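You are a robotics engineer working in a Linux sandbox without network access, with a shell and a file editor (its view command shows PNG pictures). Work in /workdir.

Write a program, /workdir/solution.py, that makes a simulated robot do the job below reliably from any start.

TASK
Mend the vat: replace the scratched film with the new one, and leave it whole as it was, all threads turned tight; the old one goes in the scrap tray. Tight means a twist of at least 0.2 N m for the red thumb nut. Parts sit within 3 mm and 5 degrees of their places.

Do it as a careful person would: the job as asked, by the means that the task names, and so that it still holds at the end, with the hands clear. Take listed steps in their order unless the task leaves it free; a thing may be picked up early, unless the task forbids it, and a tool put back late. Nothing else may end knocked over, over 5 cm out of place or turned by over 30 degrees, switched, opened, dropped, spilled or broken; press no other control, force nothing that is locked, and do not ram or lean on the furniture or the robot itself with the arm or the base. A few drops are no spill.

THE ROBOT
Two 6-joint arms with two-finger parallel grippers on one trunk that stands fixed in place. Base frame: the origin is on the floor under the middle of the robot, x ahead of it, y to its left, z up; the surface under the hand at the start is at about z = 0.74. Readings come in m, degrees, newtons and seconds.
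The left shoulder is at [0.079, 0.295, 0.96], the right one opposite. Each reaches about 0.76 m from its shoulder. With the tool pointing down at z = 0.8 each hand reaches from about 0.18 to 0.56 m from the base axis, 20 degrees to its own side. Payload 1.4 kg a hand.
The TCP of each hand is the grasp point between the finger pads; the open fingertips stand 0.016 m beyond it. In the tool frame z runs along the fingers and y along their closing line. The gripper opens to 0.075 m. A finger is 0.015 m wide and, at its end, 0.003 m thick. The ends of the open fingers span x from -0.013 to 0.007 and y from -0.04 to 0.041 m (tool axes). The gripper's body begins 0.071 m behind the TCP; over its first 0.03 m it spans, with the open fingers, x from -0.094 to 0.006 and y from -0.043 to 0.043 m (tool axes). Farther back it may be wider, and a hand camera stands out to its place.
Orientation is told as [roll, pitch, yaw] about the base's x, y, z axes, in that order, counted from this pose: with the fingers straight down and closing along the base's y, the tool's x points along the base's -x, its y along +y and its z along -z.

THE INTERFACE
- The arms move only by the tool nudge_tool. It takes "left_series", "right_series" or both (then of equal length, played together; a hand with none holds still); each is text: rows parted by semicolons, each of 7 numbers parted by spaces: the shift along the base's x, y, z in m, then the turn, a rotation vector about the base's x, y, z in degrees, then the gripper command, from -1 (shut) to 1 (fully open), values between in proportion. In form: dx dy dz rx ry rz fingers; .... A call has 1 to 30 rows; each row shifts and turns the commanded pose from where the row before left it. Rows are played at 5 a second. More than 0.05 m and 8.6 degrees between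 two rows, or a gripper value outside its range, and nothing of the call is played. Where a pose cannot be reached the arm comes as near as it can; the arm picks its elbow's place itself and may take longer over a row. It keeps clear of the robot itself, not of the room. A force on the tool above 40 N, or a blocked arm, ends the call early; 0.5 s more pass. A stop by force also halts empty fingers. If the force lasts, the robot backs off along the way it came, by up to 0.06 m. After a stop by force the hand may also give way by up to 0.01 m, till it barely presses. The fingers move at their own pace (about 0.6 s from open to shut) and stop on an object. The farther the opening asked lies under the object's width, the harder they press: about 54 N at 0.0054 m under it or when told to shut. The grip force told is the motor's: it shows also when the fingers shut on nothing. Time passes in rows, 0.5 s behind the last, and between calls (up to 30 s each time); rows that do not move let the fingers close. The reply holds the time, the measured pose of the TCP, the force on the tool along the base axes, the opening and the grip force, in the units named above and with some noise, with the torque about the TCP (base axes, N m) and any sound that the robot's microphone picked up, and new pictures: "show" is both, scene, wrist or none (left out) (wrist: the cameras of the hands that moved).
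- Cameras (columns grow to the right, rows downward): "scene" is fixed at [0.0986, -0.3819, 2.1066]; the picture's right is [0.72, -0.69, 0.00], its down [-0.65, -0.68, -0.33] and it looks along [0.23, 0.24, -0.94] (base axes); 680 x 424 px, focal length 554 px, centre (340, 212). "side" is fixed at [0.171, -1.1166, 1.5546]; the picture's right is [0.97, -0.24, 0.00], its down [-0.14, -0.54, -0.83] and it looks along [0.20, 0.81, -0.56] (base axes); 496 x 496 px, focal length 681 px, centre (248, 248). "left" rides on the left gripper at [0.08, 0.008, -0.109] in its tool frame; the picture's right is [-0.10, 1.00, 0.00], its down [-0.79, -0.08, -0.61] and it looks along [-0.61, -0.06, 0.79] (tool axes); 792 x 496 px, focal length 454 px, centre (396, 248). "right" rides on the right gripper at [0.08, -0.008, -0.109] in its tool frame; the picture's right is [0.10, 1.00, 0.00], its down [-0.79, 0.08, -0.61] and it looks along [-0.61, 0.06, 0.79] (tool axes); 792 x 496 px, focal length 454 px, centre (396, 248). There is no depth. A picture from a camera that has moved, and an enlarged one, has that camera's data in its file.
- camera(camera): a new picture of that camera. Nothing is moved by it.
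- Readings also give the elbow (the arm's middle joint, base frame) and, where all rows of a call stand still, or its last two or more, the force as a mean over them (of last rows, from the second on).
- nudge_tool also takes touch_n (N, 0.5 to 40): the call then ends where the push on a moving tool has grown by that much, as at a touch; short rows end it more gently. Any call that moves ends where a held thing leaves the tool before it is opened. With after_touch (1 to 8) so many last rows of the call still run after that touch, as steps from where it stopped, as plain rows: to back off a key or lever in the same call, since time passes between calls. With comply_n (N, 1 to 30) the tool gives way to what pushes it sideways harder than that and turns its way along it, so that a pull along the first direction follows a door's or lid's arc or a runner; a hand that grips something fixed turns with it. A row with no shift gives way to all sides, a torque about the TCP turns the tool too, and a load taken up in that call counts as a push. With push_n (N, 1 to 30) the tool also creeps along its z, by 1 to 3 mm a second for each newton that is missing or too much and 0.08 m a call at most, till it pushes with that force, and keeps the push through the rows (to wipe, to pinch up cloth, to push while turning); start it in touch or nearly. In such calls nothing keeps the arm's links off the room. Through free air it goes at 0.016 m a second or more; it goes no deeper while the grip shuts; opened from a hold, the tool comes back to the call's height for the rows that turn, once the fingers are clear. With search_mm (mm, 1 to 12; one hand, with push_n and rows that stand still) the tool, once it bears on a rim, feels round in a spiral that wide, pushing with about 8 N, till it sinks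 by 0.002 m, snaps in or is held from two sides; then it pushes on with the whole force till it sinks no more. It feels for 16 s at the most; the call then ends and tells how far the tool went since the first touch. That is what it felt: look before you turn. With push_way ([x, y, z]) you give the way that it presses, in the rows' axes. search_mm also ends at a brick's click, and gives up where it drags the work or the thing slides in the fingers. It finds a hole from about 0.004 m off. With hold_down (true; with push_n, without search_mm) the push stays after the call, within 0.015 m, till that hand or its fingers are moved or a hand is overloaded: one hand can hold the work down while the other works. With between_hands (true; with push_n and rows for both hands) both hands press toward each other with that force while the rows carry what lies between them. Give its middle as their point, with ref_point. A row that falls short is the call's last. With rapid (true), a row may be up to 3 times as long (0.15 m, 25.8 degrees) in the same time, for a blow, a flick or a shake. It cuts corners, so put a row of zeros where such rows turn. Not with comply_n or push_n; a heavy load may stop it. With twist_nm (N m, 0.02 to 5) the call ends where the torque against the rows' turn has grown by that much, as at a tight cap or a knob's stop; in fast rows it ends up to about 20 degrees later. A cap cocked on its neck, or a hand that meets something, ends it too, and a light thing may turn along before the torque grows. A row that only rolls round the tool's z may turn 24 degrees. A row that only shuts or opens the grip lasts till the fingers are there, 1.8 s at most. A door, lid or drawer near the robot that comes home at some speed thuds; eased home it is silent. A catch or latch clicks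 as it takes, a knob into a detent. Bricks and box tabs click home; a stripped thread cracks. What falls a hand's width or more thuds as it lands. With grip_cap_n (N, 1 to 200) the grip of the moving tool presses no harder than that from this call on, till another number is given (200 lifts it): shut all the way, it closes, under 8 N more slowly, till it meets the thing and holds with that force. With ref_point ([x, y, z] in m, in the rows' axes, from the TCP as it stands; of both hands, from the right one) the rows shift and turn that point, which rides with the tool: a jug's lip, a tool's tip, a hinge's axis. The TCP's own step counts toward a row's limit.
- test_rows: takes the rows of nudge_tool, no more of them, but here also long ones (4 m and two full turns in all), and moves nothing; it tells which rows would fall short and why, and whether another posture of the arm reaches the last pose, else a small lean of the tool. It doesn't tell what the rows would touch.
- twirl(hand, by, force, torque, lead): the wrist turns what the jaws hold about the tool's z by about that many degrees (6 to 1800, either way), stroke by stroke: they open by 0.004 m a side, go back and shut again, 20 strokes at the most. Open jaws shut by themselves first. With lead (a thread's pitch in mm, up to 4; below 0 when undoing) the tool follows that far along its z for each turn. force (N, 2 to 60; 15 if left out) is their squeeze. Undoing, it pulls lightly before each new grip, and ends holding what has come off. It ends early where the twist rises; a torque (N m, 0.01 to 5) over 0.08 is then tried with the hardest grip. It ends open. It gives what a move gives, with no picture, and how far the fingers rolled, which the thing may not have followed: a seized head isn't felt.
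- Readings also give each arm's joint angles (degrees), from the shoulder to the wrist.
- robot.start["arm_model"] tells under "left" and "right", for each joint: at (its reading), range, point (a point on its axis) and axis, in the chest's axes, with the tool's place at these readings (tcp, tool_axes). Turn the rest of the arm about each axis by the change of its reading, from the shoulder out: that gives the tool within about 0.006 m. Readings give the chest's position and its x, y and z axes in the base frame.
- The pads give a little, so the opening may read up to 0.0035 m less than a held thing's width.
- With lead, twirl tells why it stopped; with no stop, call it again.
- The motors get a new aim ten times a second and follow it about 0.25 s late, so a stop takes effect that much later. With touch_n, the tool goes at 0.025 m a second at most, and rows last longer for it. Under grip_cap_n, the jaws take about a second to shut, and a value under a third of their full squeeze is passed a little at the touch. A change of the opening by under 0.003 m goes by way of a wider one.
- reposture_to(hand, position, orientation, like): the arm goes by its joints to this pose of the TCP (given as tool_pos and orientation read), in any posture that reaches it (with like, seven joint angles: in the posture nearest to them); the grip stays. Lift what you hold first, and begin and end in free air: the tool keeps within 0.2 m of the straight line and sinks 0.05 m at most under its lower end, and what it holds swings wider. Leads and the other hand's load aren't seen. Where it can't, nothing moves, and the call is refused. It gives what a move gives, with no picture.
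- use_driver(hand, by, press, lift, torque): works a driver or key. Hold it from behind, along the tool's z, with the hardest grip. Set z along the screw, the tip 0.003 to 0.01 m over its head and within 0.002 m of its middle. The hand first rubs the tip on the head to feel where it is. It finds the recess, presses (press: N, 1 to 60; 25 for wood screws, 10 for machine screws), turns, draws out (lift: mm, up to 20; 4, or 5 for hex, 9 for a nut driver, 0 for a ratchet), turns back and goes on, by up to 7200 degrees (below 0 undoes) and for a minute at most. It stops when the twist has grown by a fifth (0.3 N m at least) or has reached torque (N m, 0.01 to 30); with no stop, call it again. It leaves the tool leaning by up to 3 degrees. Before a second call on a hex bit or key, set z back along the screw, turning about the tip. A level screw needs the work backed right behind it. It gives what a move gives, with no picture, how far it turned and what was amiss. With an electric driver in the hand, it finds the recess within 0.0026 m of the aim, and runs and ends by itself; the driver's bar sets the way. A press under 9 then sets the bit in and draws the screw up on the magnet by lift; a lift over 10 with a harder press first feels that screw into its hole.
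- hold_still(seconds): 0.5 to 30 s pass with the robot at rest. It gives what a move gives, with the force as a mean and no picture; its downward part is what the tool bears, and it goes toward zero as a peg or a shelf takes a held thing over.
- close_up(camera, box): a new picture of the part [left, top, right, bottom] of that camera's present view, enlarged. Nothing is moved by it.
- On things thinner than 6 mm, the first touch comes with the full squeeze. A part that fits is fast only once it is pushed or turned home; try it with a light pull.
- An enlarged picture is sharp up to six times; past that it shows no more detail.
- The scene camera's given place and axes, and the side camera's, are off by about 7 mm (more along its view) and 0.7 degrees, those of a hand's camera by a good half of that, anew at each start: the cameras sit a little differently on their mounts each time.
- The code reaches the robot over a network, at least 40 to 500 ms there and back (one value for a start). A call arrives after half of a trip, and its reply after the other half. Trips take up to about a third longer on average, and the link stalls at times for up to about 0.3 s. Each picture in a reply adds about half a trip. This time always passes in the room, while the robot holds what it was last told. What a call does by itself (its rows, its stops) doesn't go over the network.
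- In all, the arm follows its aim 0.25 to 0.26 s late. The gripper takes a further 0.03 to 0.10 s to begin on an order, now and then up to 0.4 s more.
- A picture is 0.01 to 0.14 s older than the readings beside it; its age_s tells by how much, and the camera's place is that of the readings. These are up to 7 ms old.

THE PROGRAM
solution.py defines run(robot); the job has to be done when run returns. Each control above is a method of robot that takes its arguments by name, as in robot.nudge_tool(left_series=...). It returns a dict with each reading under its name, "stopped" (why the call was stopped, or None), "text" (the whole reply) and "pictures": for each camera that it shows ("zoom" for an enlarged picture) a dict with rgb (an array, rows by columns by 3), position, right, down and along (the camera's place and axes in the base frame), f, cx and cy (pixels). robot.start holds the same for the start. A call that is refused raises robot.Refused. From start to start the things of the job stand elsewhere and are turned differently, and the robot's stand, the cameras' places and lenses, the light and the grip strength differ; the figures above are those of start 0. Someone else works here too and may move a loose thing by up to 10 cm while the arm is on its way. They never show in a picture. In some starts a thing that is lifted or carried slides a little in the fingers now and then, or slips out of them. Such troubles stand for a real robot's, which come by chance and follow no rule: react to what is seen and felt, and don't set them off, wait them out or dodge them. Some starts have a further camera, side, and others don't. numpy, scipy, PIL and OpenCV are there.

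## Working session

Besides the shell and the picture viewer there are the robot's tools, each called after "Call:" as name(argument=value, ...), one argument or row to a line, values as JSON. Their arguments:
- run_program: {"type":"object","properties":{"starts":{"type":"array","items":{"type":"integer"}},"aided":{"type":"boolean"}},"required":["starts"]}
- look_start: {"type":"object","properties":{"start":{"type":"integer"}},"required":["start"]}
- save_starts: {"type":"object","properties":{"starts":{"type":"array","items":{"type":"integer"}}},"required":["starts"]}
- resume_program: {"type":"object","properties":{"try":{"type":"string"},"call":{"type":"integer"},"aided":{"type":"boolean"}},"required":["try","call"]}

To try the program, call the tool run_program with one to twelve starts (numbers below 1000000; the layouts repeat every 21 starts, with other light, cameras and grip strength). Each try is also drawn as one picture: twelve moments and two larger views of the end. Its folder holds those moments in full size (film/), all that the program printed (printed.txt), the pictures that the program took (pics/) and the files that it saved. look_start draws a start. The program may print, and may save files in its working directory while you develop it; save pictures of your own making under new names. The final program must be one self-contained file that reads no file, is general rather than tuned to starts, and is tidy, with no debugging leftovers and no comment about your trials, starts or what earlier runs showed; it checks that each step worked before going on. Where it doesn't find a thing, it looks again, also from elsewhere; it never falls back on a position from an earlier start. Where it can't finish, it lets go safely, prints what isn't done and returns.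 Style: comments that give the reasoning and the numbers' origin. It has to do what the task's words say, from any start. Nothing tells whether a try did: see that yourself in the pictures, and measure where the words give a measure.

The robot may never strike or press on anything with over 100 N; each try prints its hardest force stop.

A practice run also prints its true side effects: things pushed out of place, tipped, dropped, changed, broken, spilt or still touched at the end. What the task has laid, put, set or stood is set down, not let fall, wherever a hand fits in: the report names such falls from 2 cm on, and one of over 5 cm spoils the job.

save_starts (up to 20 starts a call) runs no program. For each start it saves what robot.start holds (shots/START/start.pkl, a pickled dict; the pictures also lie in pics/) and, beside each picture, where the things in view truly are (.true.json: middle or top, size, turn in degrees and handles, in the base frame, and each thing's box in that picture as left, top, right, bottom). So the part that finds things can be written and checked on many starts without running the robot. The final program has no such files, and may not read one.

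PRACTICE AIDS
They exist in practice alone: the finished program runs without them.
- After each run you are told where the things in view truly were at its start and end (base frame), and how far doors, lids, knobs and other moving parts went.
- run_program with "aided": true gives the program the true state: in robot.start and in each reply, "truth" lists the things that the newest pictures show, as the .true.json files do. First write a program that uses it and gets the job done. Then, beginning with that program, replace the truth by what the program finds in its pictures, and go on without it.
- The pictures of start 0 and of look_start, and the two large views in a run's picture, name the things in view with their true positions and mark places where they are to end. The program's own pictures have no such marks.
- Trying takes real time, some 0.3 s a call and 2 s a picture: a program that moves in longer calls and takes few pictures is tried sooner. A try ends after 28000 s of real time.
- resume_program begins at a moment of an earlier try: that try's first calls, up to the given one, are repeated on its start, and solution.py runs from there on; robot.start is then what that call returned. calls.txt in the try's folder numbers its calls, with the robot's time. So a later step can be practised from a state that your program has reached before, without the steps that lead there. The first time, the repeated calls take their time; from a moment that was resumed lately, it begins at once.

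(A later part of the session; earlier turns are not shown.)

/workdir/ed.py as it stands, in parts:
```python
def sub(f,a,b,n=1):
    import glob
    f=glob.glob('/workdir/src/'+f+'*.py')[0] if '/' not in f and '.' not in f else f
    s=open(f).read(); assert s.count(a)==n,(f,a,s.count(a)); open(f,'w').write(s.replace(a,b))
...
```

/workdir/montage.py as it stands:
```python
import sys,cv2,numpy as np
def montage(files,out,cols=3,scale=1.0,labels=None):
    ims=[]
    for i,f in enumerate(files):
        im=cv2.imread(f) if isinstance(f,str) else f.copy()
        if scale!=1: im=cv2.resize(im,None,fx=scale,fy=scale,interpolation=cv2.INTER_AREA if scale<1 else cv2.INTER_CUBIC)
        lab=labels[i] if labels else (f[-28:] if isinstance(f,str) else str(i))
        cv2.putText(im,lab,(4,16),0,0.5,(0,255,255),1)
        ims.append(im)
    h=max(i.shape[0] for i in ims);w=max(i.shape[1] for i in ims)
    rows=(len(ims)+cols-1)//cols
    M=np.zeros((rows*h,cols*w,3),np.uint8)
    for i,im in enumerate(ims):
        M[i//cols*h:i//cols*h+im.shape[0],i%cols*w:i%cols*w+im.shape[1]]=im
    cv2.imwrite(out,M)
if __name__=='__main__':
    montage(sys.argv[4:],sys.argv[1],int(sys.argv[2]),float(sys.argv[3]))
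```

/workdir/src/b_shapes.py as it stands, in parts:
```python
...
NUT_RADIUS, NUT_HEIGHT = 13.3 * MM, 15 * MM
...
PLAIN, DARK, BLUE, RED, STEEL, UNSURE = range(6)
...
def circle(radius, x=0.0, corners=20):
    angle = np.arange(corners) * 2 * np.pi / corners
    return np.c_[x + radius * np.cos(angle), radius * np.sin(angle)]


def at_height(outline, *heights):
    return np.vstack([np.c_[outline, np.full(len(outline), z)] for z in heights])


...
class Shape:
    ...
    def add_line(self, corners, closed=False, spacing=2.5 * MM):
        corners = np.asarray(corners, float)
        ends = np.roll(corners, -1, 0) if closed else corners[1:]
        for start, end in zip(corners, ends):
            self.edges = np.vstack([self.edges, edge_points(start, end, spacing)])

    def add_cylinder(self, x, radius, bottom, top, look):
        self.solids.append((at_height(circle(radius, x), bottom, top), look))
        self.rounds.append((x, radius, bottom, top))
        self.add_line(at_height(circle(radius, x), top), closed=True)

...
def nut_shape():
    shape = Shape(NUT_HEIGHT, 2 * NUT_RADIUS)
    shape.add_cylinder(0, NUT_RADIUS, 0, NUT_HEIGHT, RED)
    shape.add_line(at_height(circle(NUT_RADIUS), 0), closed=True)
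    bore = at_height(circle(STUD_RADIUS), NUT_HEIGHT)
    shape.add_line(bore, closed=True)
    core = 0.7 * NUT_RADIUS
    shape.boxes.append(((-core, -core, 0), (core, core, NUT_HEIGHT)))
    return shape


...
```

```bash
cd /workdir; cat src/f_*.py; cat src/devlog.py src/devrun.py; cat mk.sh ed.py dev.py
```

```text
# ----------------------------------------------------------------------------
# Looking: the scene camera tells roughly where things are, the hand cameras exactly.
# ----------------------------------------------------------------------------

FOUND = 0.42  # a right pose has 0.6 to 0.85 of its edges in the picture, a wrong one about 0.3

# Views of the vat for measuring an arm: fingertips short of it and over the table, swing, lean.
VIEWS = ((0.09, 0.145, 0, 20), (0.05, 0.10, 65, 5), (0.09, 0.11, 0, 30), (0.05, 0.10, -65, 5))


def vantage(arm, place, short, height, swing, lean):
    """A tool pose in reach from which the hand's camera sees a place."""
    bearing = arm.bearing(place)
    for nearer in (0, 0.02, -0.02, 0.04, -0.04, 0.07, -0.07, 0.1, 0.15, 0.2):
        spot = lying(*place[:2, 3], bearing) @ shift(-nearer) @ turn(z=swing) @ tool_at((-short, 0, height), 0, lean)
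        if arm.reaches(spot) and arm.can_follow(arm.route(shift(-8 * MM) @ spot, 25)):
            return spot
    raise Trouble(f"the {arm.side} hand gets no view of {place[:2, 3].round(2)}")


class Eyes:
    """Keeps the bench up to date from pictures."""

    def __init__(self, robot, bench):
        self.robot, self.bench = robot, bench
        self.first = Picture(robot.start["pictures"]["scene"])

    def overview(self):
        return Picture(self.robot.camera(camera="scene")["pictures"]["scene"])

    def survey(self, *names):
        """With the arms out of the way, check where these things are, and seek those that are gone."""
        for arm in self.bench.arms:
            arm.withdraw()
        for name in names:
            if name not in self.bench.places or not self.confirm(name, self.bench.places[name]):
                self.seek(name)

    def confirm(self, name, place):
        """Whether an enlarged scene picture shows a thing at about this pose."""
        reach = SHAPES[name].half + 0.03
        pixels = self.first.pixels(apply(place, box_corners((*-reach, 0), (*reach, 0.06))))
        box = np.clip([pixels.min(0), pixels.max(0)], 0, self.first.size).astype(int)
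        if (box[1] - box[0]).min() < 16:
            return False
        picture = Picture(self.robot.close_up(camera="scene", box=box.ravel().tolist())["pictures"]["zoom"])
        with self.bench.supposing(name, place):
            scene, group = self.bench.scene(self.bench.company(name))
        fit = find(picture, scene, group, slack_of(10, 0.1, 1, 5), 0.015, keep=1)
        log('confirm', name, round(fit.merit, 2), fit.count, fit.place[:3, 3] * 1000, round(yaw_of(fit.place), 1), round(tilt_of(fit.place), 1))
        if fit.merit > FOUND:
            self.bench.note(name, fit.place)
        return fit.merit > FOUND

    def candidates(self, picture, name, slack):
        """The likeliest poses of a thing anywhere on the table. Its twin is masked out."""
        places = self.bench.places
        yaw = yaw_of(places.get(name, places.get("base", turn(z=-90))))
        start = lying(0.45, 0.05, yaw)
        company = self.bench.company(name)
        with self.bench.supposing(name, start):
            scene = [(SHAPES[part], self.bench.places[part]) for part in company]
        group = list(range(len(scene)))
        scene += [(SHAPES[other], place) for other, place in places.items() if other not in company
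                  and (other.split()[-1] == name.split()[-1] or (name in NUTS and other == "tray"))]
        fits = sorted((refine(picture, moved(scene, group, place), group, slack, (7, 4, 2, 2))
                       for place in search(picture, scene, group, 0.45, turns_of(name, 90), 10)),
                      key=lambda fit: -fit.merit)
        return [fit for i, fit in enumerate(fits) if all(apart(fit.place, better.place) > 0.015 for better in fits[:i])]

    def seek(self, name):
        """Search the scene picture for a thing, and if it is not there, sweep the table with the hands' cameras."""
        if any(self.confirm(name, fit.place)
               for fit in self.candidates(self.overview(), name, slack_of(15, 0.1, 0.1, 8))[:3]):
            return
        for arm in self.bench.arms:
            for x, y in ((0.36, 0.36), (0.3, 0.2), (0.55, 0.25), (0.45, 0.05)):
                arm.travel(vantage(arm, lying(x, y * arm.outward), 0.02, 0.2, 0, 5), OPEN)
                best = self.candidates(arm.look(), name, slack_of(20, 10, 3, 8))[0]
                log('sweep', name, round(best.merit, 2), best.count, best.place[:3, 3] * 1000)
                if best.merit > FOUND + 0.1 and best.count > 0.25 * len(SHAPES[name].edges):
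                    self.bench.note(name, best.place)
                    arm.withdraw()
                    return
            arm.withdraw()
        raise Trouble(f"the {name} is nowhere to be seen")

    def see(self, picture, name):
        """Measure a thing in a hand camera's picture. Tells how far it was from where it was thought."""
        scene, group = self.bench.scene(self.bench.company(name))
        lone_nut = name in NUTS and len(group) == 1
        slack = slack_of(10, 1, 0.3, 0.1) if lone_nut else slack_of(10, 3, 0.7, 4)
        fit = max(refine(picture, scene, group, slack, (16, 10, 6, 3, 2, 2)),
                  find(picture, scene, group, slack, 0.025, keep=2), key=lambda fit: fit.merit)
        log('see', self.robot.n, name, round(fit.merit, 2), fit.count, difference(fit.place, scene[group[0]][1]) * U6, 'sd', np.diag(fit.spread) ** .5 * U6, 'z', round(fit.place[2, 3] * 1000, 1))
        snap(picture, scene, group, fit.place, self.robot.n, name)
        if fit.merit < FOUND:
            raise Trouble(f"the {name} is not where it was")
        self.bench.note(self.bench.company(name)[0], fit.place)
        return apart(fit.place, scene[group[0]][1])

    def see_alone(self, picture, name, place, slack):
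        """Measure one thing by itself, whatever it lies on or is held by."""
        before, self.bench.places[name] = self.bench.places[name], place
        scene, group = self.bench.scene([name])
        self.bench.places[name] = before
        fit = max((refine(picture, scene, group, slack, reaches) for reaches in ((7, 4, 2, 2), (28, 18, 10, 6, 3, 2, 2))),
                  key=lambda fit: fit.merit)
        log('alone', self.robot.n, name, round(fit.merit, 2), fit.count, as_step(inverse(place) @ fit.place) * U6, 'sd', np.diag(fit.spread) ** .5 * U6)
        snap(picture, scene, group, fit.place, self.robot.n, name + ' alone')
        if fit.merit < FOUND:
            raise Trouble(f"the {name} does not show where it should be")
        return fit.place

    def see_load(self, arm):
        """Measure how the carried thing sits in the fingers, as it may have slid. Gives the picture."""
        picture = arm.look()
        slack = slack_of(2, 1, 2, 0.1) if arm.held in NUTS else slack_of(3, 2, 3, 1.5)
        place = self.see_alone(picture, arm.held, arm.place @ arm.load, slack)
        arm.load = inverse(arm.place) @ place
        self.bench.note(arm.held, place)
        return picture

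    def calibrate(self, arm, level):
        """Fit an arm's errors so that the vat stays put in views from several sides, and lies
        where the scene camera has it. Level says that it is known to stand flat on the table."""
        self.survey("base")
        vat, views = levelled(self.bench.places["base"]), []
        self.bench.note("base", vat)
        for view in VIEWS:
            arm.travel(vantage(arm, vat, *view), OPEN)
            picture = arm.look()
            scene, group = self.bench.scene(self.bench.stack)
            fit = find(picture, scene, group, slack_of(20, 20, 6, 6), 0.07, (-6, 0, 6))
            log('view', self.robot.n, round(fit.merit, 2), fit.count, difference(fit.place, vat) * U6)
            snap(picture, scene, group, fit.place, self.robot.n, 'view')
            if fit.merit < FOUND:
                raise Trouble("the vat is not where it was")
            views.append((arm.angles, inverse(arm.place) @ fit.place))
            misfit = arm.fit_errors(views, vat, slack_of(1, 0.2, 0.1, 0.4) if level else slack_of(1, 4, 3, 0.4))
        seen = arm.place @ views[-1][1]
        log('calib', arm.side, round(misfit, 1), 'tilt', round(tilt_of(seen), 1), arm.errors[:12] / DEG, arm.errors[12:18] * U6, arm.errors[18:] * 1000)
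        self.survey("base")
        if misfit > 3 or apart(self.bench.places["base"], vat) > 5 * MM:
            raise Trouble("the vat moved while it was being measured")
        self.bench.note("base", seen)


import pickle as _pk, time as _time, os as _os
np.set_printoptions(precision=2,suppress=True,linewidth=200)
_LOGF=open("out.txt","w"); _QUIET=[False]
def log(*a):
    if not _QUIET[0]: _LOGF.write(" ".join(" ".join(str(x) for x in a).split())+"\n"); _LOGF.flush()
U6=np.repeat([1000,1/DEG],3)
def _pack(r):
    return {**r,'pictures':{k:{**p,'rgb':cv2.imencode('.png',np.asarray(p['rgb'],'uint8'))[1]} for k,p in r.get('pictures',{}).items()}}
def _unpack(r):
    return {**r,'pictures':{k:{**p,'rgb':cv2.imdecode(p['rgb'],1)} for k,p in r.get('pictures',{}).items()}}
def readlog(d):
    f=open(d+'/log.pkl','rb'); st=_pk.load(f); L=[]
    while True:
        try: L.append(_pk.load(f))
        except Exception: return st,L
class Logged:
    """Logs every call; with replay=(folder, n) answers the first n calls from an earlier log."""
    def __init__(s,robot,replay=None):
        s._r=robot; s.start=robot.start; s.Refused=robot.Refused; s.n=0; s.f=open('log.pkl','wb'); s.t=0; s.old=[]
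        if replay:
            st,L=readlog('/workdir/runs/'+replay[0]); s.start=_unpack(st); s.old=L[:replay[1]]; _QUIET[0]=True
        s.last=s.start; _pk.dump(_pack(s.start),s.f)
    def __getattr__(s,name):
        if name.startswith('_'): raise AttributeError(name)
        def call(**k):
            t0=_time.time()
            if s.n<len(s.old):
                assert s.old[s.n][1]==name,(s.n,name); r=_unpack(s.old[s.n][3])
            else: _QUIET[0]=False; r=getattr(s._r,name)(**k)
            r['real']=_time.time()-t0; s.n+=1; s.last={**s.last,**r}; s.t=r.get('t',s.t)
            _pk.dump((s.n,name,k,_pack(r)),s.f); s.f.flush()
            x=[a+':'+str(v) for a,v in r.items() if not a.startswith(('left_','right_','chest','left joints','right joints')) and a not in ('text','t','truth','pictures','real') and v]
            if x: log('   !!',s.n,name,x)
            return r
        return call
def state(L,tag=''):
    r=L.robot.last
    log(' ',L.robot.n,L.robot.t,L.side[0],tag,'miss',np.round(difference(L.place,L.goal)*U6,1),'F',r[L.side+'_wrist_force'],'tz',L.twist,'o',L.opening)
def snap(pic,scene,group,place,n,name):
    _os.makedirs('snap',exist_ok=True)
    im=np.ascontiguousarray((255*(pic.colour[...,::-1]/255.)**.7).astype('uint8'))
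    _,uv,_,lk,_=expected_edges(pic,moved(scene,group,place),group)
    for u,l in zip(uv,lk): cv2.circle(im,tuple(np.round(u*8).astype(int)),8,(0,255,0) if l[0]!=l[1] else (255,255,0),-1,cv2.LINE_AA,3)
    f='snap/%04d_%s'%(n,name.replace(' ','_')); cv2.imwrite(f+'.jpg',im)
    key={id(v):k for k,v in SHAPES.items()}
    _pk.dump((pic.place,[(key.get(id(s)) or vars(s),p) for s,p in scene],group,place),open(f+'.pkl','wb'))
_ARMKEYS=('errors','measured','angles','opening','grip','aim','wanted','trim','held','load','mount')
def checkpoint(job,number,title):
    r=job.eyes.robot; log('== STEP',number,title,'call',r.n,'t',r.t,'real',round(_time.time()-_T0))
    _pk.dump(dict(n=r.n,number=number,arms=[{k:getattr(a,k) for k in _ARMKEYS} for a in job.arms],bench={k:v for k,v in vars(job.bench).items() if k!='arms'},job={k:v for k,v in vars(job).items() if k not in('arms','bench','eyes')}),open('ck%02d.pkl'%number,'wb'))
_T0=_time.time()
def run(robot):
    import traceback
    try:
        if RESUME:
            d='/workdir/runs/'+RESUME[0]; ck=_pk.load(open(d+'/ck%02d.pkl'%RESUME[1],'rb'))
            class _R:
                start=_unpack(_pk.load(open(d+'/log.pkl','rb')))
                def __getattr__(s,k,r=robot): return getattr(r,k)
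            robot=Logged(_R()); robot.n=ck['n']; job=Job(robot)
            for a,v in zip(job.arms,ck['arms']): vars(a).update(v)
            vars(job.bench).update(ck['bench']); vars(job).update(ck['job']); job.run(ck['number'])
        else:
            job=Job(Logged(robot)); job.run()
        checkpoint(job,99,'end')
    except Exception: log(traceback.format_exc()); print('CRASH')
#!/bin/bash
# build the development version: ./mk.sh [run_folder step]
cd /workdir; (cat src/[a-z]_*.py src/devlog.py src/devrun.py; if [ -n "$1" ]; then echo "RESUME=('$1',$2)"; else echo "RESUME=None"; fi) > solution.py; python3 -m py_compile solution.py
def sub(f,a,b,n=1):
    import glob
    f=glob.glob('/workdir/src/'+f+'*.py')[0] if '/' not in f and '.' not in f else f
    s=open(f).read(); assert s.count(a)==n,(f,a,s.count(a)); open(f,'w').write(s.replace(a,b))
def between(f,a,b,new):
    import glob
    f=glob.glob('/workdir/src/'+f+'*.py')[0]
    s=open(f).read(); i=s.index(a); j=s.index(b,i); open(f,'w').write(s[:i]+new+s[j:])
import glob,json,pickle,time,sys,os
for _f in sorted(glob.glob('/workdir/src/[a-z]_*.py')): exec(compile(open(_f).read(),_f,'exec'))
from montage import montage
np.set_printoptions(precision=2,suppress=True,linewidth=170)
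def load(f):
    f=f[:-4] if f.endswith('.png') else f
    p=json.load(open(f+'.json')); p['rgb']=cv2.imread(f+'.png')[...,::-1].copy(); return p
def overlay(pic,scene,group,place=None,K=2,im=None,col=(0,255,0),crop=False):
    if im is None: im=cv2.resize((255*(pic.colour[...,::-1]/255.)**.7).astype('uint8'),None,fx=K,fy=K,interpolation=cv2.INTER_CUBIC)
    if place is not None: scene=moved(scene,group,place)
    _,uv,_,lk,_=expected_edges(pic,scene,group)
    for u,l in zip(uv,lk): cv2.circle(im,tuple(np.round(((u+.5)*K-.5)*8).astype(int)),8,col if l[0]!=l[1] else (255,255,0),-1,cv2.LINE_AA,3)
    if crop and len(uv):
        a=np.maximum(uv.min(0)*K-20,0).astype(int);b=(uv.max(0)*K+20).astype(int); im=im[a[1]:b[1],a[0]:b[0]]
    return im
def vat_scene(O):
    return [(SHAPES['base'],O),(SHAPES['old film'],O@shift(z=.01)),(SHAPES['ring'],O@shift(z=.02)),(SHAPES['wall'],O@shift(z=.03)),(NUT,O@shift(.102,0,.058)),(NUT,O@shift(-.102,0,.058))]
def truth(st):
    t=json.load(open(f'/workdir/shots/{st%21}/pics/000_scene.true.json'))['things']
    n=[np.array(x['centre']) for x in t if x['name']=='red thumb nut']; c=(n[0]+n[1])/2
    f=[x for x in t if x['name']=='new film'][0]; tr=[x for x in t if x['name']=='scrap tray' and 'top' in x][0]
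    return {'base':lying(c[0],c[1],np.degrees(np.arctan2(*(n[1]-n[0])[1::-1]))),'new film':lying(*f['centre'][:2],f['yaw']),'tray':lying(*tr['top'][:2],tr['yaw'])}
MNT={'left':from_axes([-.0975,.99523,0],[-.7870,-.0771,-.61215],[-.6092,-.0597,.79075],[.08,.0079,-.109]),'right':from_axes([.0975,.99523,0],[-.7870,.0771,-.61215],[-.6092,.0597,.79075],[.08,-.0079,-.109])}
_cwd=os.getcwd(); os.chdir('/workdir/tmp'); exec(open('/workdir/src/devlog.py').read()); os.chdir(_cwd)
log=print
```

```bash
cd /workdir; sed -n 1,290p src/g_job.py
```

```text
# ----------------------------------------------------------------------------
# The job
# ----------------------------------------------------------------------------

PITCH = 1 * MM  # the studs are M6
THREAD = 6.0    # turns from where a nut catches to where it is tight
TIGHT = 0.42    # N m as read: the 0.2 asked for, with room for the wrist's friction and noise
SWINGS = ((-100, 100), (-90, 90), (-100, 60), (-60, 100), (-60, 60), (-100, 20), (-20, 100), (-35, 35))
EASING = np.cumsum([0.5] + [1] * 7 + [0.5]) / 8  # a stroke in nine rows, gentle at both ends


def spiral(radius, loops, wobble):
    """Small level shifts and turns for feeling a hole onto a stud, loop by loop from the middle out."""
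    for loop in range(loops):
        phases = loop + np.arange(1, 11) / 10
        yield [np.array([size * np.cos(angle), size * np.sin(angle), 0, 0, 0, wobble * DEG * np.sin(1.7 * angle)])
               for size, angle in zip(radius * (phases + 0.4) / (loops + 0.4), 2 * np.pi * phases)]


class Turner:
    """An arm that turns a nut on its stud in strokes. Its yaws count from the arm's bearing."""

    def __init__(self, arm, seat):
        self.arm = arm
        self.centre(seat)
        for self.low, self.high in SWINGS:
            sweep = [self.at(yaw, 0) for yaw in np.linspace(self.low, self.high, 11)]
            if arm.reaches(*sweep) and arm.can_follow(arm.route(sweep[0], 30) + sweep):
                return
        raise Trouble(f"the {arm.side} hand has no room to turn the nut")

    def centre(self, seat):
        self.seat = lying(*seat[:2, 3], self.arm.bearing(seat), seat[2, 3])

    def nut_at(self, yaw, turns):
        """The nut's pose when it is undone by so many turns."""
        return self.seat @ shift(z=turns * PITCH) @ turn(z=yaw)

    def at(self, yaw, turns):
        return self.nut_at(yaw, np.clip(turns, 0, THREAD + 0.5)) @ NUT_GRIP

    def sweep(self, end, turns, rise=0.0):
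        start = wrapped(yaw_of(self.arm.goal @ DOWN) - yaw_of(self.seat))
        return [self.at(start + (end - start) * share, turns + rise * share) for share in EASING]

    def regrip(self, yaw, turns, anchor=False, force=200):
        """Open, swing back round the nut and take it anew."""
        arm = self.arm
        arm.follow([arm.goal] * 2 + self.sweep(yaw, turns), [2 * NUT_RADIUS + 10 * MM] * 11, rapid=True)
        state(arm, 'open')
        if anchor:
            arm.anchor()
        arm.set_grip(0, grip_cap_n=force)
        if arm.opening < 1.5 * NUT_RADIUS:
            raise Trouble("the nut is not between the fingers")


class Job:
    """The steps of mending the vat. Each can be begun again after a mishap."""

    def __init__(self, robot):
        self.arms = [Arm(robot, "left"), Arm(robot, "right")]
        self.bench = Bench(self.arms)
        self.eyes = Eyes(robot, self.bench)
        self.home = None                        # where the vat stood
        self.undone = dict.fromkeys(NUTS, 0.0)  # turns

    def steps(self):
        left, right = self.arms
        return [("find the things", self.find_things),
                ("bring the vat in reach of both hands", self.bring_vat_in_reach),
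                ("measure the left arm", self.eyes.calibrate, left, True),
                ("measure the right arm", self.eyes.calibrate, right, True),
                ("take off the left nut", self.take_nut_off, left),
                ("take off the right nut", self.take_nut_off, right),
                ("take off the wall", self.put_aside, "wall"),
                ("take off the sealing ring", self.put_aside, "ring"),
                ("put the old film in the tray", self.scrap_old_film),
                ("put on the new film", self.put_on, "new film"),
                ("put on the sealing ring", self.put_on, "ring"),
                ("put on the wall", self.put_on, "wall"),
                ("screw the left nut tight", self.screw_nut_on, left),
                ("screw the right nut tight", self.screw_nut_on, right),
                ("put the vat back", self.put_vat_back),
                ("check the result", self.check_result)]

    def run(self, first=0):
        steps = self.steps()
        for number, (title, *step) in list(enumerate(steps))[first:]:
            checkpoint(self, number, title)
            if not self.persist(title, *step):
                with contextlib.suppress(Trouble):
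                    self.let_go()
                print("Not done:", "; ".join(title for title, *_ in steps[number:]))
                return
        print("The vat is mended.")

    def persist(self, title, step, *arguments):
        for attempt in range(6):
            try:
                if attempt:
                    self.let_go()
                    self.look_round()
                step(*arguments)
                return True
            except Trouble as trouble:
                print(f"Could not {title} this time: {trouble}.")
                log('TROUBLE', title, trouble)
        return False

    # --- Getting back to a known state

    def let_go(self):
        """Set down what is carried, and take both hands away."""
        for arm in sorted(self.arms, key=lambda arm: arm.held is None):
            if arm.held and arm.opening > SHAPES[arm.held].width / 2:
                with contextlib.suppress(Trouble):
                    self.lay_down(arm)
            if arm.grip == 0:
                self.release(arm)
            arm.withdraw()

    def look_round(self):
        self.eyes.survey(*(name for name in self.bench.places if name not in self.bench.stack[1:]))

    # --- Taking and putting

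    def other(self, arm):
        return self.arms[arm is self.arms[0]]

    def take(self, arm, name, grip, width=None):
        """Look at a thing from just over the grip, go down and shut the fingers on it."""
        width = width or SHAPES[name].width
        arm.travel(shift(z=0.05) @ self.bench.places[name] @ grip, width + PLAY)
        if self.eyes.see(arm.look(), name) > 0.01:
            arm.move(shift(z=0.05) @ self.bench.places[name] @ grip)
            self.eyes.see(arm.look(), name)
        goal = self.bench.places[name] @ grip
        arm.move(shift(z=0.03) @ goal)
        arm.settle(goal, 0.8 * MM)
        before = arm.place
        arm.set_grip(0, grip_cap_n=200)
        state(arm, 'took ' + name)
        if abs(arm.opening - width) > 4 * MM:
            raise Trouble(f"the fingers missed the {name}")
        # Shutting centres the thing between the fingers.
        return shift(y=-(inverse(before) @ goal)[1, 3]) @ inverse(before) @ self.bench.places[name]

    def pick_up(self, arm, name, grip):
        arm.load = self.take(arm, name, grip)
        arm.held = name

    def move_load(self, arm, *places, stride=0.025):
        """Move the carried thing through these poses of its own."""
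        try:
            arm.move(*(place @ inverse(arm.load) for place in places), stride=stride)
        finally:
            self.bench.note(arm.held, arm.place @ arm.load)
        state(arm, 'moved ' + arm.held)
        if arm.opening < SHAPES[arm.held].width / 2:
            raise Trouble(f"the {arm.held} slipped from the fingers")

    def carry(self, arm, target):
        """Lift the carried thing straight up, and bring it over a target."""
        up, over = self.bench.way(arm.held, arm.goal @ arm.load, target)
        self.move_load(arm, up, stride=8 * MM)
        self.move_load(arm, over)

    def set_down(self, arm, target):
        """Lower the carried thing till it rests, and let go. The soft arm takes up the last 2 mm."""
        name = arm.held
        self.move_load(arm, shift(z=8 * MM) @ target, shift(z=-2 * MM) @ target, stride=0.01)
        if self.bench.places[name][2, 3] > target[2, 3] + 8 * MM:
            raise Trouble(f"something lies under the {name}")
        self.release(arm)
        self.bench.note(name, target)
        self.eyes.see(arm.look(), name)

    def release(self, arm):
        """Open the fingers, and lift them clear."""
        arm.held = None
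        arm.set_grip(arm.opening + PLAY)
        arm.trim = np.zeros(6)
        arm.move(shift(z=0.05) @ arm.place, stride=0.012)

    def lay_down(self, arm):
        """Put the carried thing on a free spot of the table close by."""
        name, start = arm.held, arm.place @ arm.load
        points, grip = self.bench.points(self.bench.company(name)), inverse(arm.load)
        for spot in self.bench.free_spots(name, yaw_of(start) + np.array(turns_of(name, 30, 30)),
                                          lambda spot: apart(spot, start) + abs(arm.distance(spot) - 0.35))[:200]:
            if name in NUTS:
                spot = spot @ turn(z=arm.bearing(spot) - yaw_of(spot @ grip @ DOWN))
            up, over = self.bench.way(name, start, spot)
            path = [place @ grip for place in (up, *line(up, over, 0.15, 40), spot)]
            if (self.bench.allows(arm, path[-2:], name, SHAPES[name].width + PLAY, points)
                    and arm.can_follow(path + [shift(-0.015) @ path[-1]])):
                self.carry(arm, spot)
                self.set_down(arm, spot)
                return
        raise Trouble(f"there is no room for the {name}")

    def fetch(self, name, targets):
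        """Bring a frame over the best of some targets, by way of the table if no one grip suits both ends."""
        bench = self.bench
        for arm in self.arms:
            arm.withdraw()
        with bench.apart_from_stack(name):
            plan = bench.plan(name, targets)
            stop = None if plan else self.stopover(name, targets)
        arm, grip, target = plan or stop
        self.pick_up(arm, name, grip)
        bench.stack = [part for part in bench.stack if part != name]
        self.carry(arm, target)
        if plan:
            return arm, target
        self.set_down(arm, target)
        return self.fetch(name, targets)

    def stopover(self, name, targets):
        bench, start = self.bench, self.bench.places[name]
        for spot in bench.free_spots(name, yaw_of(start) + np.array(turns_of(name, 60, 20)),
                                     lambda spot: apart(spot, start) + apart(spot, targets[0]))[:300:3]:
            with bench.supposing(name, spot):
                onward = bench.plan(name, targets)
            plan = onward and bench.plan(name, [spot])
            if plan:
                return plan
        raise Trouble(f"no grip takes the {name} to its place")

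    # --- The vat as a whole

    def find_things(self):
        self.eyes.survey("base", "tray", "new film")
        self.bench.chart([self.eyes.first, self.eyes.overview()])
        self.home = levelled(self.bench.places["base"])
        nearer, farther = sorted(self.arms, key=lambda arm: arm.distance(self.home))
        self.eyes.calibrate(nearer, False)
        farther.errors[FOOT] = nearer.errors[FOOT]  # mostly the scene camera's error, so the same for both

    def workable(self, place):
        """Whether with the vat here each hand can turn its nut, and hold the vat for the other."""
        points = self.bench.points(self.bench.stack)
        for arm in self.arms:
            seat = place @ SEATS[arm.side + " nut"]
            nut = lying(*seat[:2, 3], arm.bearing(seat), seat[2, 3]) @ shift(0.01)
            for path in ([place @ SEATS["wall"] @ tab_grip(arm)], [nut @ turn(z=yaw) @ NUT_GRIP for yaw in (-90, 0, 90)]):
                if not self.bench.allows(arm, path, "wall", 2 * TAB_HALF + PLAY, points):
                    return False
        return True

    def films_can_be_swapped(self, place):
        """Whether with the vat here one grip takes each film all the way."""
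        bench = self.bench
        with bench.supposing("base", place), bench.apart_from_stack(*bench.stack[1:]):
            bench.places = {name: bench.places[name] for name in ("base", "old film", "new film", "tray")}
            return bench.plan("old film", bench.tray_spots()) and bench.plan("new film", [bench.seat("new film")])

    def bring_vat_in_reach(self):
        """Move the vat to where both hands work on it with ease, unless it stands flat at such a place."""
        bench = self.bench
        start = bench.places["base"]

        def strain(place):
            stretches = [arm.distance(place @ SEATS[arm.side + " nut"]) for arm in self.arms]
            return sum(abs(stretch - 0.41) for stretch in stretches) + abs(yaw_of(place) + 90) / 500

        if tilt_of(start) < 1.3 and self.workable(start) and self.films_can_be_swapped(start):
            return
        spots = bench.free_spots("base", range(-120, -29, 10), lambda spot: strain(spot) + 0.4 * apart(spot, start))
        for choosy in (True, False):
            for spot in itertools.islice(filter(self.workable, spots), 60):
                if (not choosy or self.films_can_be_swapped(spot)) and self.move_vat([spot]):
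                    return
        if not self.workable(start):
            raise Trouble("there is no place where both hands reach the vat")

    def move_vat(self, spots):
        plan = self.bench.plan("wall", [spot @ SEATS["wall"] for spot in spots],
                               [arm for arm in self.arms if arm.measured])
        if plan:
            arm, grip, target = plan
            log('move vat', arm.side, target[:2, 3] * 1000, yaw_of(target))
            self.other(arm).withdraw()
            self.pick_up(arm, "wall", grip)
            self.carry(arm, target)
            self.set_down(arm, target)
        return plan is not None

    def put_vat_back(self):
```

```bash
cd /workdir; sed -n 290,530p src/g_job.py; cat mock.py
```

```text
    def put_vat_back(self):
        """Back to where it stood, or as near to that as leaves it clear of other things."""
        spots = [shift(x, y) @ self.home for x in (0, -0.015, 0.015) for y in (0, -0.015, 0.015)]
        place = self.bench.places["base"]
        if apart(place, self.home) > 0.01 or abs(wrapped(yaw_of(place) - yaw_of(self.home))) > 5:
            for arm in self.arms:
                arm.withdraw()
            if not self.move_vat([spot for spot, room in zip(spots, self.bench.room("base", spots)) if room > 0]):
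                raise Trouble("the vat's place is taken")

    def check_result(self):
        self.eyes.survey("base", "tray", "old film")
        self.scrap_old_film()
        for arm in self.arms:
            arm.withdraw()

    # --- The frames

    def put_aside(self, name):
        """Lift a frame off the studs and lay it on the table; if room is short, the ring goes on the wall."""
        bench = self.bench
        start = bench.places[name]
        if name not in bench.stack and bench.room(name, [start])[0] > 0:
            return
        with bench.apart_from_stack(name):
            spots = bench.free_spots(name, yaw_of(start) + np.array(turns_of(name, 45, 15)), lambda spot: (
                apart(spot, start) + abs(wrapped(yaw_of(spot) - yaw_of(start))) / 600
                + min(abs(arm.distance(spot) - 0.4) for arm in self.arms)))[:120:4]
        if name == "ring":
            spots.append(levelled(bench.places["wall"], TABLE + WALL))
        arm, spot = self.fetch(name, spots)
        picture = self.eyes.see_load(arm)
        if spot[2, 3] > TABLE + PLATE:
            self.eyes.see(picture, "wall")
            spot = bench.places["wall"] @ shift(z=WALL)
        self.set_down(arm, spot)

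    def old_film_is_in_tray(self):
        inside = inverse(self.bench.places["tray"]) @ self.bench.places["old film"]
        return tilt_of(inside) < 3 and (abs(apply(inside, footprint("old film"))[:, :2]) < TRAY_HALF).all()

    def scrap_old_film(self):
        if self.old_film_is_in_tray():
            return
        self.eyes.survey("tray")
        arm, planned = self.fetch("old film", self.bench.tray_spots())
        self.eyes.see(self.eyes.see_load(arm), "tray")
        self.set_down(arm, min(self.bench.tray_spots(), key=lambda spot: norm(difference(spot, planned))))
        if not self.old_film_is_in_tray():
            raise Trouble("the old film does not lie flat in the tray")

    def put_on(self, name):
        """Thread a frame onto both studs and lower it to its seat."""
        bench = self.bench
        arm, _ = self.fetch(name, [bench.seat(name)])
        underside = WALL - WALL_TAB if name == "wall" else 0.0
        drop = STUD_TOP - underside - SEATS[name][2, 3]  # from resting on the studs' ends to the seat

        def height():
            """How far the higher of the two holes is over its seat."""
            inside = inverse(bench.seat(name)) @ arm.place @ arm.load
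            log('   height', as_step(inside) * U6, 'drop', drop * 1000)
            return apply(inside, [(STUD_X, 0, 0), (-STUD_X, 0, 0)])[:, 2].max()

        for _ in range(5):
            self.eyes.see(self.eyes.see_load(arm), "base")
            self.feel_onto_studs(arm, shift(z=drop) @ bench.seat(name), lambda: height() < drop - 4 * MM)
            for level in (max(drop - 0.018, 0), -2 * MM):
                if height() < drop - 4 * MM:
                    self.lower_along_studs(arm, shift(z=level) @ bench.seat(name))
                if height() > level + 6 * MM:
                    break
            if height() < 3 * MM:
                break
            self.lower_along_studs(arm, shift(z=drop + CLEARANCE) @ bench.seat(name))
        else:
            raise Trouble(f"the {name} does not go onto the studs")
        place = arm.place @ arm.load
        self.release(arm)
        place = self.eyes.see_alone(arm.look(), name, place, slack_of(3, 4, 2, 2))
        bench.note(name, place)
        if abs(place[2, 3] - bench.seat(name)[2, 3]) > 4 * MM or apart(place, bench.seat(name)) > 0.012:
            raise Trouble(f"the {name} does not sit on its seat")
        bench.stack.append(name)
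        bench.note(name, place)

    def feel_onto_studs(self, arm, resting, is_on):
        """Set the carried thing on the studs' ends, and rub it round on them till it drops.
        Aiming 7 mm too deep presses with about 3 N. The holes have only 1 mm of play, less than
        the arm's backlash."""
        grip = inverse(arm.load)
        arm.settle(shift(z=3 * MM) @ resting @ grip, 0.6 * MM)
        pressed = shift(z=-7 * MM) @ resting
        self.move_load(arm, pressed, stride=2 * MM)
        for loop in spiral(3 * MM, 4, 0.4):
            if is_on():
                return
            arm.follow([advanced(pressed, step) @ grip for step in loop])

    def lower_along_studs(self, arm, level):
        """Move the carried frame to the height and tilt of a pose, staying where the studs hold it."""
        step = difference(arm.place @ arm.load, level) * (1, 1, 0, 0, 0, 1)
        self.move_load(arm, advanced(level, step), stride=5 * MM)

    # --- The nuts

    def hold_vat(self, arm):
        """Hold the vat by a tab: it is so light that it would turn along with a nut."""
        self.other(arm).withdraw()
        self.take(arm, "wall", tab_grip(arm), 2 * TAB_HALF)

    def grip_seated_nut(self, arm, nut):
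        """Look at a nut on its stud, and bring the open fingers round it."""
        turner = Turner(arm, self.bench.seat(nut))
        arm.travel(shift(z=0.03) @ turner.at(0, 0), 2 * NUT_RADIUS + 10 * MM)
        picture = arm.look()
        self.eyes.see(picture, "base")
        rise = shift(z=min(self.undone[nut], THREAD + 0.5) * PITCH)
        place = self.eyes.see_alone(picture, nut, rise @ self.bench.seat(nut), slack_of(1, 0.2, 0.1, 0.1))
        turner.centre(inverse(rise) @ place)
        arm.settle(turner.at(0, self.undone[nut]), 1.5 * MM)
        return turner

    def comes_off(self, arm):
        """Whether the held nut follows a light pull."""
        before, goal = arm.place[2, 3], arm.goal
        arm.move(raised(goal, before + 8 * MM), stride=2.5 * MM)
        state(arm, 'pull %.1f' % ((arm.place[2, 3] - before) * 1000))
        if arm.place[2, 3] > before + 4 * MM:
            return True
        arm.move(raised(goal, before), stride=4 * MM)
        return False

    def take_nut_off(self, arm):
        bench, holder, nut = self.bench, self.other(arm), arm.side + " nut"
        if nut not in bench.stack:
            return
        self.hold_vat(holder)
        turner = self.grip_seated_nut(arm, nut)
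        stroke = (turner.high - turner.low) / 360
        for number in range(int(1.6 * THREAD / stroke)):
            turner.regrip(turner.low, self.undone[nut], anchor=number % 3 == 2)
            arm.follow(turner.sweep(turner.high, self.undone[nut], stroke), rapid=True)
            self.undone[nut] += stroke
            state(arm, 'undone %.2f' % self.undone[nut])
            if self.undone[nut] > THREAD + 0.4 and self.comes_off(arm):
                break
        else:
            raise Trouble(f"the {nut} does not come off")
        bench.stack.remove(nut)
        arm.held, arm.load = nut, inverse(NUT_GRIP)
        self.move_load(arm, shift(z=0.025) @ turner.nut_at(turner.high, 0), shift(z=0.035) @ turner.nut_at(0, 0))
        self.release(holder)
        holder.withdraw()
        self.eyes.see_load(arm)
        self.lay_down(arm)

    def start_nut(self, arm, nut):
        """Set a nut on its stud and turn it till the thread has caught."""
        bench = self.bench
        self.pick_up(arm, nut, self.nut_grip(arm, nut))
        self.move_load(arm, bench.way(nut, bench.places[nut], bench.seat(nut))[0], stride=0.015)
        turner = Turner(arm, bench.seat(nut))
        resting = (STUD_TOP - SEATS[nut][2, 3]) / PITCH  # on the stud's end, in turns
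        self.carry(arm, turner.nut_at(0, 0))
        for _ in range(5):
            self.move_load(arm, *(shift(z=8 * MM) @ turner.nut_at(yaw, resting) for yaw in (0, turner.high)))
            self.eyes.see(self.eyes.see_load(arm), "base")
            turner.centre(bench.seat(nut))

            def inside():
                found = (arm.place @ arm.load)[:3, 3] - turner.seat[:3, 3]
                log('   nut at', found * 1000)
                return found

            self.feel_onto_studs(arm, turner.nut_at(turner.high, resting), lambda: inside()[2] < (resting - 2.5) * PITCH)
            aside = shift(*np.clip(inside()[:2], -2 * MM, 2 * MM) / 2)
            self.move_load(arm, *(aside @ turner.nut_at(yaw, THREAD - 4) for yaw in np.linspace(turner.high, turner.low, 30)))
            if not self.comes_off(arm):
                arm.held = None
                bench.stack.append(nut)
                bench.note("base", bench.places["base"])
                self.undone[nut] = THREAD - (turner.high - turner.low) / 360
                return turner
            self.move_load(arm, shift(z=8 * MM) @ turner.nut_at(turner.low, resting))
        raise Trouble(f"the {nut} does not catch")

    def nut_grip(self, arm, nut):
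        """A grip on a loose nut that is clear of its neighbours, in the nut's frame."""
        place, points = self.bench.places[nut], self.bench.points([nut])
        for swing in (0, 30, -30, 60, -60, 90, -90):
            grip = turn(z=arm.bearing(place) + swing - yaw_of(place)) @ NUT_GRIP
            if (self.bench.allows(arm, [place @ grip], nut, 2 * NUT_RADIUS + PLAY, points)
                    and arm.can_follow(arm.route(place @ grip, 30))):
                return grip
        raise Trouble(f"the {arm.side} hand cannot get at the {nut}")

    def screw_nut_on(self, arm):
        """Run a nut down with a light grip, which slips sooner than it strips the thread, then tighten it."""
        holder, nut = self.other(arm), arm.side + " nut"
        self.hold_vat(holder)
        turner = self.grip_seated_nut(arm, nut) if nut in self.bench.stack else self.start_nut(arm, nut)
        stroke = (turner.high - turner.low) / 360
        for number in range(int(2 * THREAD / stroke)):
            turner.regrip(turner.high, self.undone[nut], anchor=number % 3 == 0, force=25)
            ran = arm.follow(turner.sweep(turner.low, self.undone[nut], -stroke), rapid=True, twist_nm=0.15)
            self.undone[nut] -= stroke * ran
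            state(arm, 'undone %.2f' % self.undone[nut])
            if (not ran or self.undone[nut] < -0.3) and self.tighten(turner):
                break
        else:
            raise Trouble(f"the {nut} does not come tight")
        self.undone[nut] = 0.0
        self.release(arm)
        picture = arm.look()
        self.eyes.see(picture, "base")
        place = self.eyes.see_alone(picture, nut, self.bench.seat(nut), slack_of(0.5, 3, 0.1, 0.1))
        if place[2, 3] > self.bench.seat(nut)[2, 3] + 2.5 * MM:
            raise Trouble(f"the {nut} is stuck short of the wall")
        self.release(holder)

    def tighten(self, turner):
        """Turn on in small steps with the full grip. Tells whether the twist came up to tight."""
        arm = turner.arm
        middle = (turner.low + turner.high) / 2
        turner.regrip(middle + 28, 0)
        for yaw in middle + np.arange(24, -29, -4):
            arm.follow([turner.at(yaw, 0)])
            state(arm, 'tighten')
            if arm.twist > TIGHT:
                return True
        return False


def run(robot):
    Job(robot).run()
import sys,os,glob,json,pickle,time,traceback
S=int(sys.argv[1]); os.makedirs(f'/workdir/tmp/mock{S}',exist_ok=True); os.chdir(f'/workdir/tmp/mock{S}')
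for f in sorted(glob.glob('/workdir/src/[a-z]_*.py'))+['/workdir/src/devlog.py']: exec(compile(open(f).read(),f,'exec'))
cv2.setNumThreads(1)
if not os.environ.get('SNAP'): snap=lambda *a:None; _pack=lambda r:{}
rng=np.random.default_rng(S)
def load(f):
    p=json.load(open(f+'.json')); p['rgb']=cv2.imread(f+'.png')[...,::-1].copy(); return p
def truth(st):
    t=json.load(open(f'/workdir/shots/{st%21}/pics/000_scene.true.json'))['things']
    n=sorted([np.array(x['centre']) for x in t if x['name']=='red thumb nut'],key=lambda p:-p[1]); c=(n[0]+n[1])/2
    f=[x for x in t if x['name']=='new film'][0]; tr=[x for x in t if x['name']=='scrap tray' and 'top' in x][0]
    O=lying(c[0],c[1],np.degrees(np.arctan2(*(n[1]-n[0])[1::-1])))
    return {**{k:O@v for k,v in SEATS.items()},'new film':lying(*f['centre'][:2],f['yaw']),'tray':lying(*tr['top'][:2],tr['yaw'])}
COL=np.array([(150,128,90),(40,38,36),(30,70,150),(170,35,28),(205,205,200),(60,60,60),(0,0,0),(0,0,0)],float)
class Mock:
    class Refused(Exception): pass
    def __init__(s):
        s.start=pickle.load(open(f'/workdir/shots/{S%21}/start.pkl','rb')); s.P=truth(S); s.t=0; s.tests=0
        runs={int(d.split('start')[1])%21:d for d in glob.glob('/workdir/runs/01[78]_start*')}
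        like=S%21 if S%21 in runs else {12:9,14:9,15:9,19:9,16:2,18:3,20:8}[S%21]
        s.cam=load(runs[like]+'/pics/004_scene'); v=Picture(s.cam)
        m=cv2.dilate(v.draw([(SHAPES[k],p) for k,p in truth(like).items()]),np.ones((27,27)))>0
        m&=cv2.dilate((cv2.morphologyEx(v.wood.astype('uint8'),cv2.MORPH_OPEN,np.ones((5,5)))),np.ones((1,1)))==0
        n,lab,st,_=cv2.connectedComponentsWithStats(cv2.morphologyEx(v.wood.astype('uint8'),cv2.MORPH_OPEN,np.ones((9,9))))
        hull=cv2.fillConvexPoly(np.zeros(m.shape,'uint8'),cv2.convexHull(cv2.findNonZero((lab==1+st[1:,4].argmax()).astype('uint8'))),1)>0
        s.woodc=np.median(s.cam['rgb'][v.wood],0); s.cam['rgb'][(cv2.dilate(m.astype('uint8'),np.ones((5,5)))>0)&hull]=s.woodc
        s.A={}
        for side in('left','right'):
            a=Linkage(s.start,side); sc=ERROR_SCATTER.copy(); sc[12:14]=.003; a.errors=USUAL_ERRORS+sc*rng.normal(size=21)*.7
            a.q=a.rest.copy(); a.aim=a.tool.copy(); a.o=.075; a.held=None; a.mount=inverse(a.tool)@Picture(s.start['pictures'][side]).place; a.tz=0; s.A[side]=a
        s.und={k:0. for k in NUTS}; s.on=['base','old film','ring','wall']
        s.start={**s.start,'pictures':{k:s.pic(k) for k in('scene','left','right')}}
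    def T(s,a): return a.actual(a.q)[0]
    def pic(s,name,box=None):
        if name=='scene':
            d=dict(s.cam); bg=d['rgb'].astype(float); place=from_axes(d['right'],d['down'],d['along'],d['position'])
            if box:
                k=min(680/(box[2]-box[0]),424/(box[3]-box[1])); x0=(box[0]+box[2])/2-340/k; y0=(box[1]+box[3])/2-212/k
                bg=cv2.warpAffine(bg,np.array([[k,0,-k*x0],[0,k,-k*y0]]),(680,424)); d.update(f=d['f']*k,cx=(d['cx']-x0)*k,cy=(d['cy']-y0)*k)
        else:
            a=s.A[name]; place=s.T(a)@a.mount; t=a.as_read(a.q)[0]@a.mount; bg=np.zeros((496,792,3))+COL[0]
            d=dict(f=454,cx=396,cy=248,right=t[:3,0],down=t[:3,1],along=t[:3,2],position=t[:3,3])
        c=Camera(place,d['f'],(d['cx']-.5,d['cy']-.5),bg.shape[1::-1])
        sc=[(SHAPES[k],p) for k,p in sorted(s.P.items(),key=lambda x:0 if x[0]=='tray' else x[1][2,3])]+[(hand_shape(a.o),s.T(a)) for a in s.A.values()]
        L=c.draw(sc,2)%8; im=cv2.resize(bg.astype('uint8'),None,fx=2,fy=2); im[L>0]=COL[L[L>0]]
        d['rgb']=cv2.resize(im,None,fx=.5,fy=.5,interpolation=cv2.INTER_AREA); return d
    def reply(s,stopped=None):
        r={'stopped':stopped,'text':'','t':round(s.t,1)}
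        for k,a in s.A.items():
            T=a.as_read(a.q)[0]
            r.update({k+'_tool_pos':T[:3,3],k+'_orientation':Rotation.from_matrix((T@DOWN)[:3,:3]).as_euler('xyz',degrees=True),k+'_joint angles':np.insert(a.q/DEG,2,0),k+'_opening':round(a.o,4),k+'_ft_torque':[0,0,a.tz],k+'_wrist_force':[0,0,0]})
        return r
    def camera(s,camera): s.t+=.3; return {'pictures':{camera:s.pic(camera)}}
    def close_up(s,camera,box): return {'pictures':{'zoom':s.pic(camera,box)}}
    def hold_still(s,seconds): s.t+=seconds+.7; return s.reply()
    def reposture_to(s,hand,position,orientation,like): s.t+=1; return s.reply()
    def blocked(s,a,T):
        pts=np.vstack([box_corners((-.094,-.045,-.16),(.01,.045,-.06)),box_corners((.05,-.025,-.14),(.1,.025,-.095)),[(0,0,0)]]); p=apply(T,pts)
        if ((p[:,0]<.125)&(abs(p[:,1])<.42)&(p[:,2]<.93)).any(): return 'body'
        for b in s.A.values():
            if b is not a and norm(p[:,None]-apply(b.as_read(b.q)[0],pts),axis=2).min()<.035: return 'other arm'
    def test_rows(s,**k):
        s.tests+=1
        (key,txt),=k.items(); side=key[:-7]; a=s.A[side]; T=a.aim; assert txt.count(';')<30
        for row in txt.split(';'):
            v=np.array(row.split(),float); T=advanced(T,np.r_[v[:3],v[3:6]*DEG])
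            if s.blocked(a,T): return {side+' hand would fall short':s.blocked(a,T)}
        return {}
    def nudge_tool(s,rapid=False,twist_nm=None,grip_cap_n=None,touch_n=None,**k):
        (key,txt),=k.items(); a=s.A[key[:-7]]; s.t+=.7; assert txt.count(';')<30
        for row in txt.split(';'):
            v=np.array(row.split(),float); s.t+=.2; assert norm(v[:3])<=.05*(1+2*rapid) and norm(v[3:6])<=8.6*(1+2*rapid) and abs(v[6])<=1
            a.aim=advanced(a.aim,np.r_[v[:3],v[3:6]*DEG]); c=a.solve(a.aim,a.q,a.as_read); T0=s.T(a)
            if s.blocked(a,a.aim): log('MOCK BLOCKED',s.blocked(a,a.aim))
            q=np.clip(a.q,c-FRICTION_LAG,c+FRICTION_LAG); a.q=q+(abs(q-a.q)>1e-4)*rng.normal(size=6)*.05*DEG
            s.physics(a,T0,min(.075,.038*(v[6]+1)))
            if twist_nm and a.tz>twist_nm: a.aim=a.as_read(a.q)[0]; return s.reply('the torque grew')
        return s.reply()
    def physics(s,a,T0,want):
        T=s.T(a); a.tz=0; B=s.P['base']
        if a.held and want>a.o:
            n=a.held; a.held=None
            if n not in NUTS or s.und[n] is None:
                z=s.floor(n,s.P[n]) if not (n=='wall' and a.fixed) else s.P[n][2,3]
                if s.P[n][2,3]-z>.004: log('MOCK DROP',n,s.P[n][2,3]-z)
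                s.put(n,levelled(s.P[n],z))
                if n not in NUTS and n not in s.on and apart(s.P[n],B)<.003: s.on.append(n)
        if not a.held:
            if want<a.o:
                for n in sorted(s.P,key=lambda n:n!='wall'):
                    p=apply(inverse(T)@s.P[n],SHAPES[n].edges[:,:3]); p=p[(abs(p[:,0]+2)<.0)|((p[:,0]>-.012)&(p[:,0]<.007)&(p[:,2]<.014)&(p[:,2]>-.01)&(abs(p[:,1])<a.o/2))]
                    if len(p) and want<.005:
                        w=np.ptp(p[:,1]); a.held=n; a.o=max(w,.0097); a.fixed=n=='wall' and w>.02
                        a.load=shift(y=-(p[:,1].max()+p[:,1].min())/2)@inverse(T)@s.P[n]; break
            if not a.held: a.o=want
        for n in s.P:
            if n!=a.held and not (a.held and a.fixed) and hand_touches(apply(inverse(T@shift(z=-.002))@s.P[n],SHAPES[n].edges[:,:3]),a.o+.002): log('MOCK NEAR',n)
        n=a.held
        if not n or a.fixed: return
        P=T@a.load; up=0
        if n in NUTS:
            d=wrapped(yaw_of(T@DOWN)-yaw_of(T0@DOWN))/360; seat=B@SEATS[n]
            if s.und[n] is None and apart(P,seat)<.002 and P[2,3]<seat[2,3]+.0065 and d<-.005: s.und[n]=6.
            if s.und[n] is not None and s.und[n]>6.1 and P[2,3]>seat[2,3]+.0095: s.und[n]=None
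            if s.und[n] is not None:
                u=s.und[n]+d; a.tz=.6 if u<0 else .25 if u<.05 and d<0 else 0; s.und[n]=u=min(max(u,0),6.5); s.P[n]=seat@shift(z=u*.001)
                up=s.P[n][2,3]-P[2,3]
                if u>6.1: up=max(up,0)
                if apart(P,seat)>.004: log('MOCK OFFAXIS',apart(P,seat))
                a.q=a.solve(shift(z=up)@T,a.q,a.actual); return
        if n in s.on and not s.whole(n) and P[2,3]>B[2,3]+STUD_TOP-(.02 if n=='wall' else 0): s.on.remove(n)
        if n in s.on and not s.whole(n):
            e=difference(B,P)*(1,1,0,0,0,1); P=advanced(P,e)
            if norm(e[:2])>.005: log('MOCK DRAG',n,e*U6)
        P=raised(P,s.floor(n,P)); s.put(n,P); a.q=a.solve(P@inverse(a.load),a.q,a.actual)
    def whole(s,n): return n=='wall' and any(u is not None for u in s.und.values())
    def put(s,n,P):
        if s.whole(n):
            M=P@inverse(s.P[n])
            for k in s.on+[k for k in NUTS if s.und[k] is not None]: s.P[k]=M@s.P[k]
        else: s.P[n]=P
    def floor(s,n,P):
        B=s.P['base']
        if s.whole(n): return TABLE+.03
        if n in s.on: return (B@SEATS[n])[2,3]
        if n in NUTS:
            d=apart(P,B@SEATS[n]); return TABLE+(.064 if d<.0015 or (d<.005 and s.P[n][2,3]<TABLE+.066) else .067 if d<.016 else 0)
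        if apart(P,B)<.015:
            if max(apart(P@shift(x),B@shift(x)) for x in(-.102,.102))<.001 and P[2,3]<B[2,3]+STUD_TOP-(.02 if n=='wall' else 0): s.on.append(n); return s.floor(n,P)
            return B[2,3]+STUD_TOP-(.02 if n=='wall' else 0)
        if n=='ring' and apart(P,s.P['wall'])<.02: return TABLE+WALL
        return TABLE+(.004 if apart(P,s.P['tray'])<.015 else 0)
m=Mock(); home=m.P['base'].copy(); t0=time.time()
try: Job(Logged(m)).run()
except Exception: traceback.print_exc()
print(S,'t',round(m.t),'cpu',round(time.time()-t0),'tests',m.tests,m.on,m.und,'home',np.round(difference(m.P['base'],home)*U6)[[0,1,5]],'tray',round(apart(m.P['old film'],m.P['tray'])*1000))
```

```bash
cd /workdir; python3 - <<'E'
from ed import *
sub('b_','''    shape.add_cylinder(0, NUT_RADIUS, 0, NUT_HEIGHT, RED)
    shape.add_line(at_height(circle(NUT_RADIUS), 0), closed=True)''','''    shape.add_cylinder(0, NUT_RADIUS, 0, NUT_HEIGHT, RED, corners=120)
    shape.add_line(at_height(circle(NUT_RADIUS, corners=120), 0), closed=True)''')
sub('b_','''    def add_cylinder(self, x, radius, bottom, top, look):''','''    def add_cylinder(self, x, radius, bottom, top, look, corners=20):''')
sub('b_','''self.add_line(at_height(circle(radius, x), top), closed=True)''','''self.add_line(at_height(circle(radius, x, corners), top), closed=True)''')
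E
for s in 0 1; do python3 mock.py $s & done; wait; grep -E "TROUBLE|MOCK|move vat" tmp/mock0/out.txt tmp/mock1/out.txt | uniq -c | head -30
```

```text
Could not screw the left nut tight this time: the left nut does not come tight.
The vat is mended.
0 t 1814 cpu 46 tests 31 ['base', 'new film', 'ring', 'wall'] {'left nut': 0, 'right nut': 0} home [-15.  15.   0.] tray 3
Could not screw the right nut tight this time: the right nut does not come tight.
Could not screw the right nut tight this time: the right nut does not come tight.
Could not screw the right nut tight this time: the right nut does not come tight.
Could not screw the right nut tight this time: the right nut does not come tight.
Could not screw the right nut tight this time: the right nut does not come tight.
The vat is mended.
1 t 4213 cpu 71 tests 41 ['base', 'new film', 'ring', 'wall'] {'left nut': 0, 'right nut': 0} home [-15.  15.   0.] tray 1
      1 tmp/mock0/out.txt:move vat left [435. -15.] -90.0
      1 tmp/mock0/out.txt:TROUBLE screw the left nut tight the left nut does not come tight
      1 tmp/mock0/out.txt:move vat left [555.32 154.34] -74.93800455360314
      1 tmp/mock1/out.txt:move vat left [435. 0.] -100.0
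      5 tmp/mock1/out.txt:TROUBLE screw the right nut tight the right nut does not come tight
      1 tmp/mock1/out.txt:move vat left [501.58 137.19] -35.8024756650889
```

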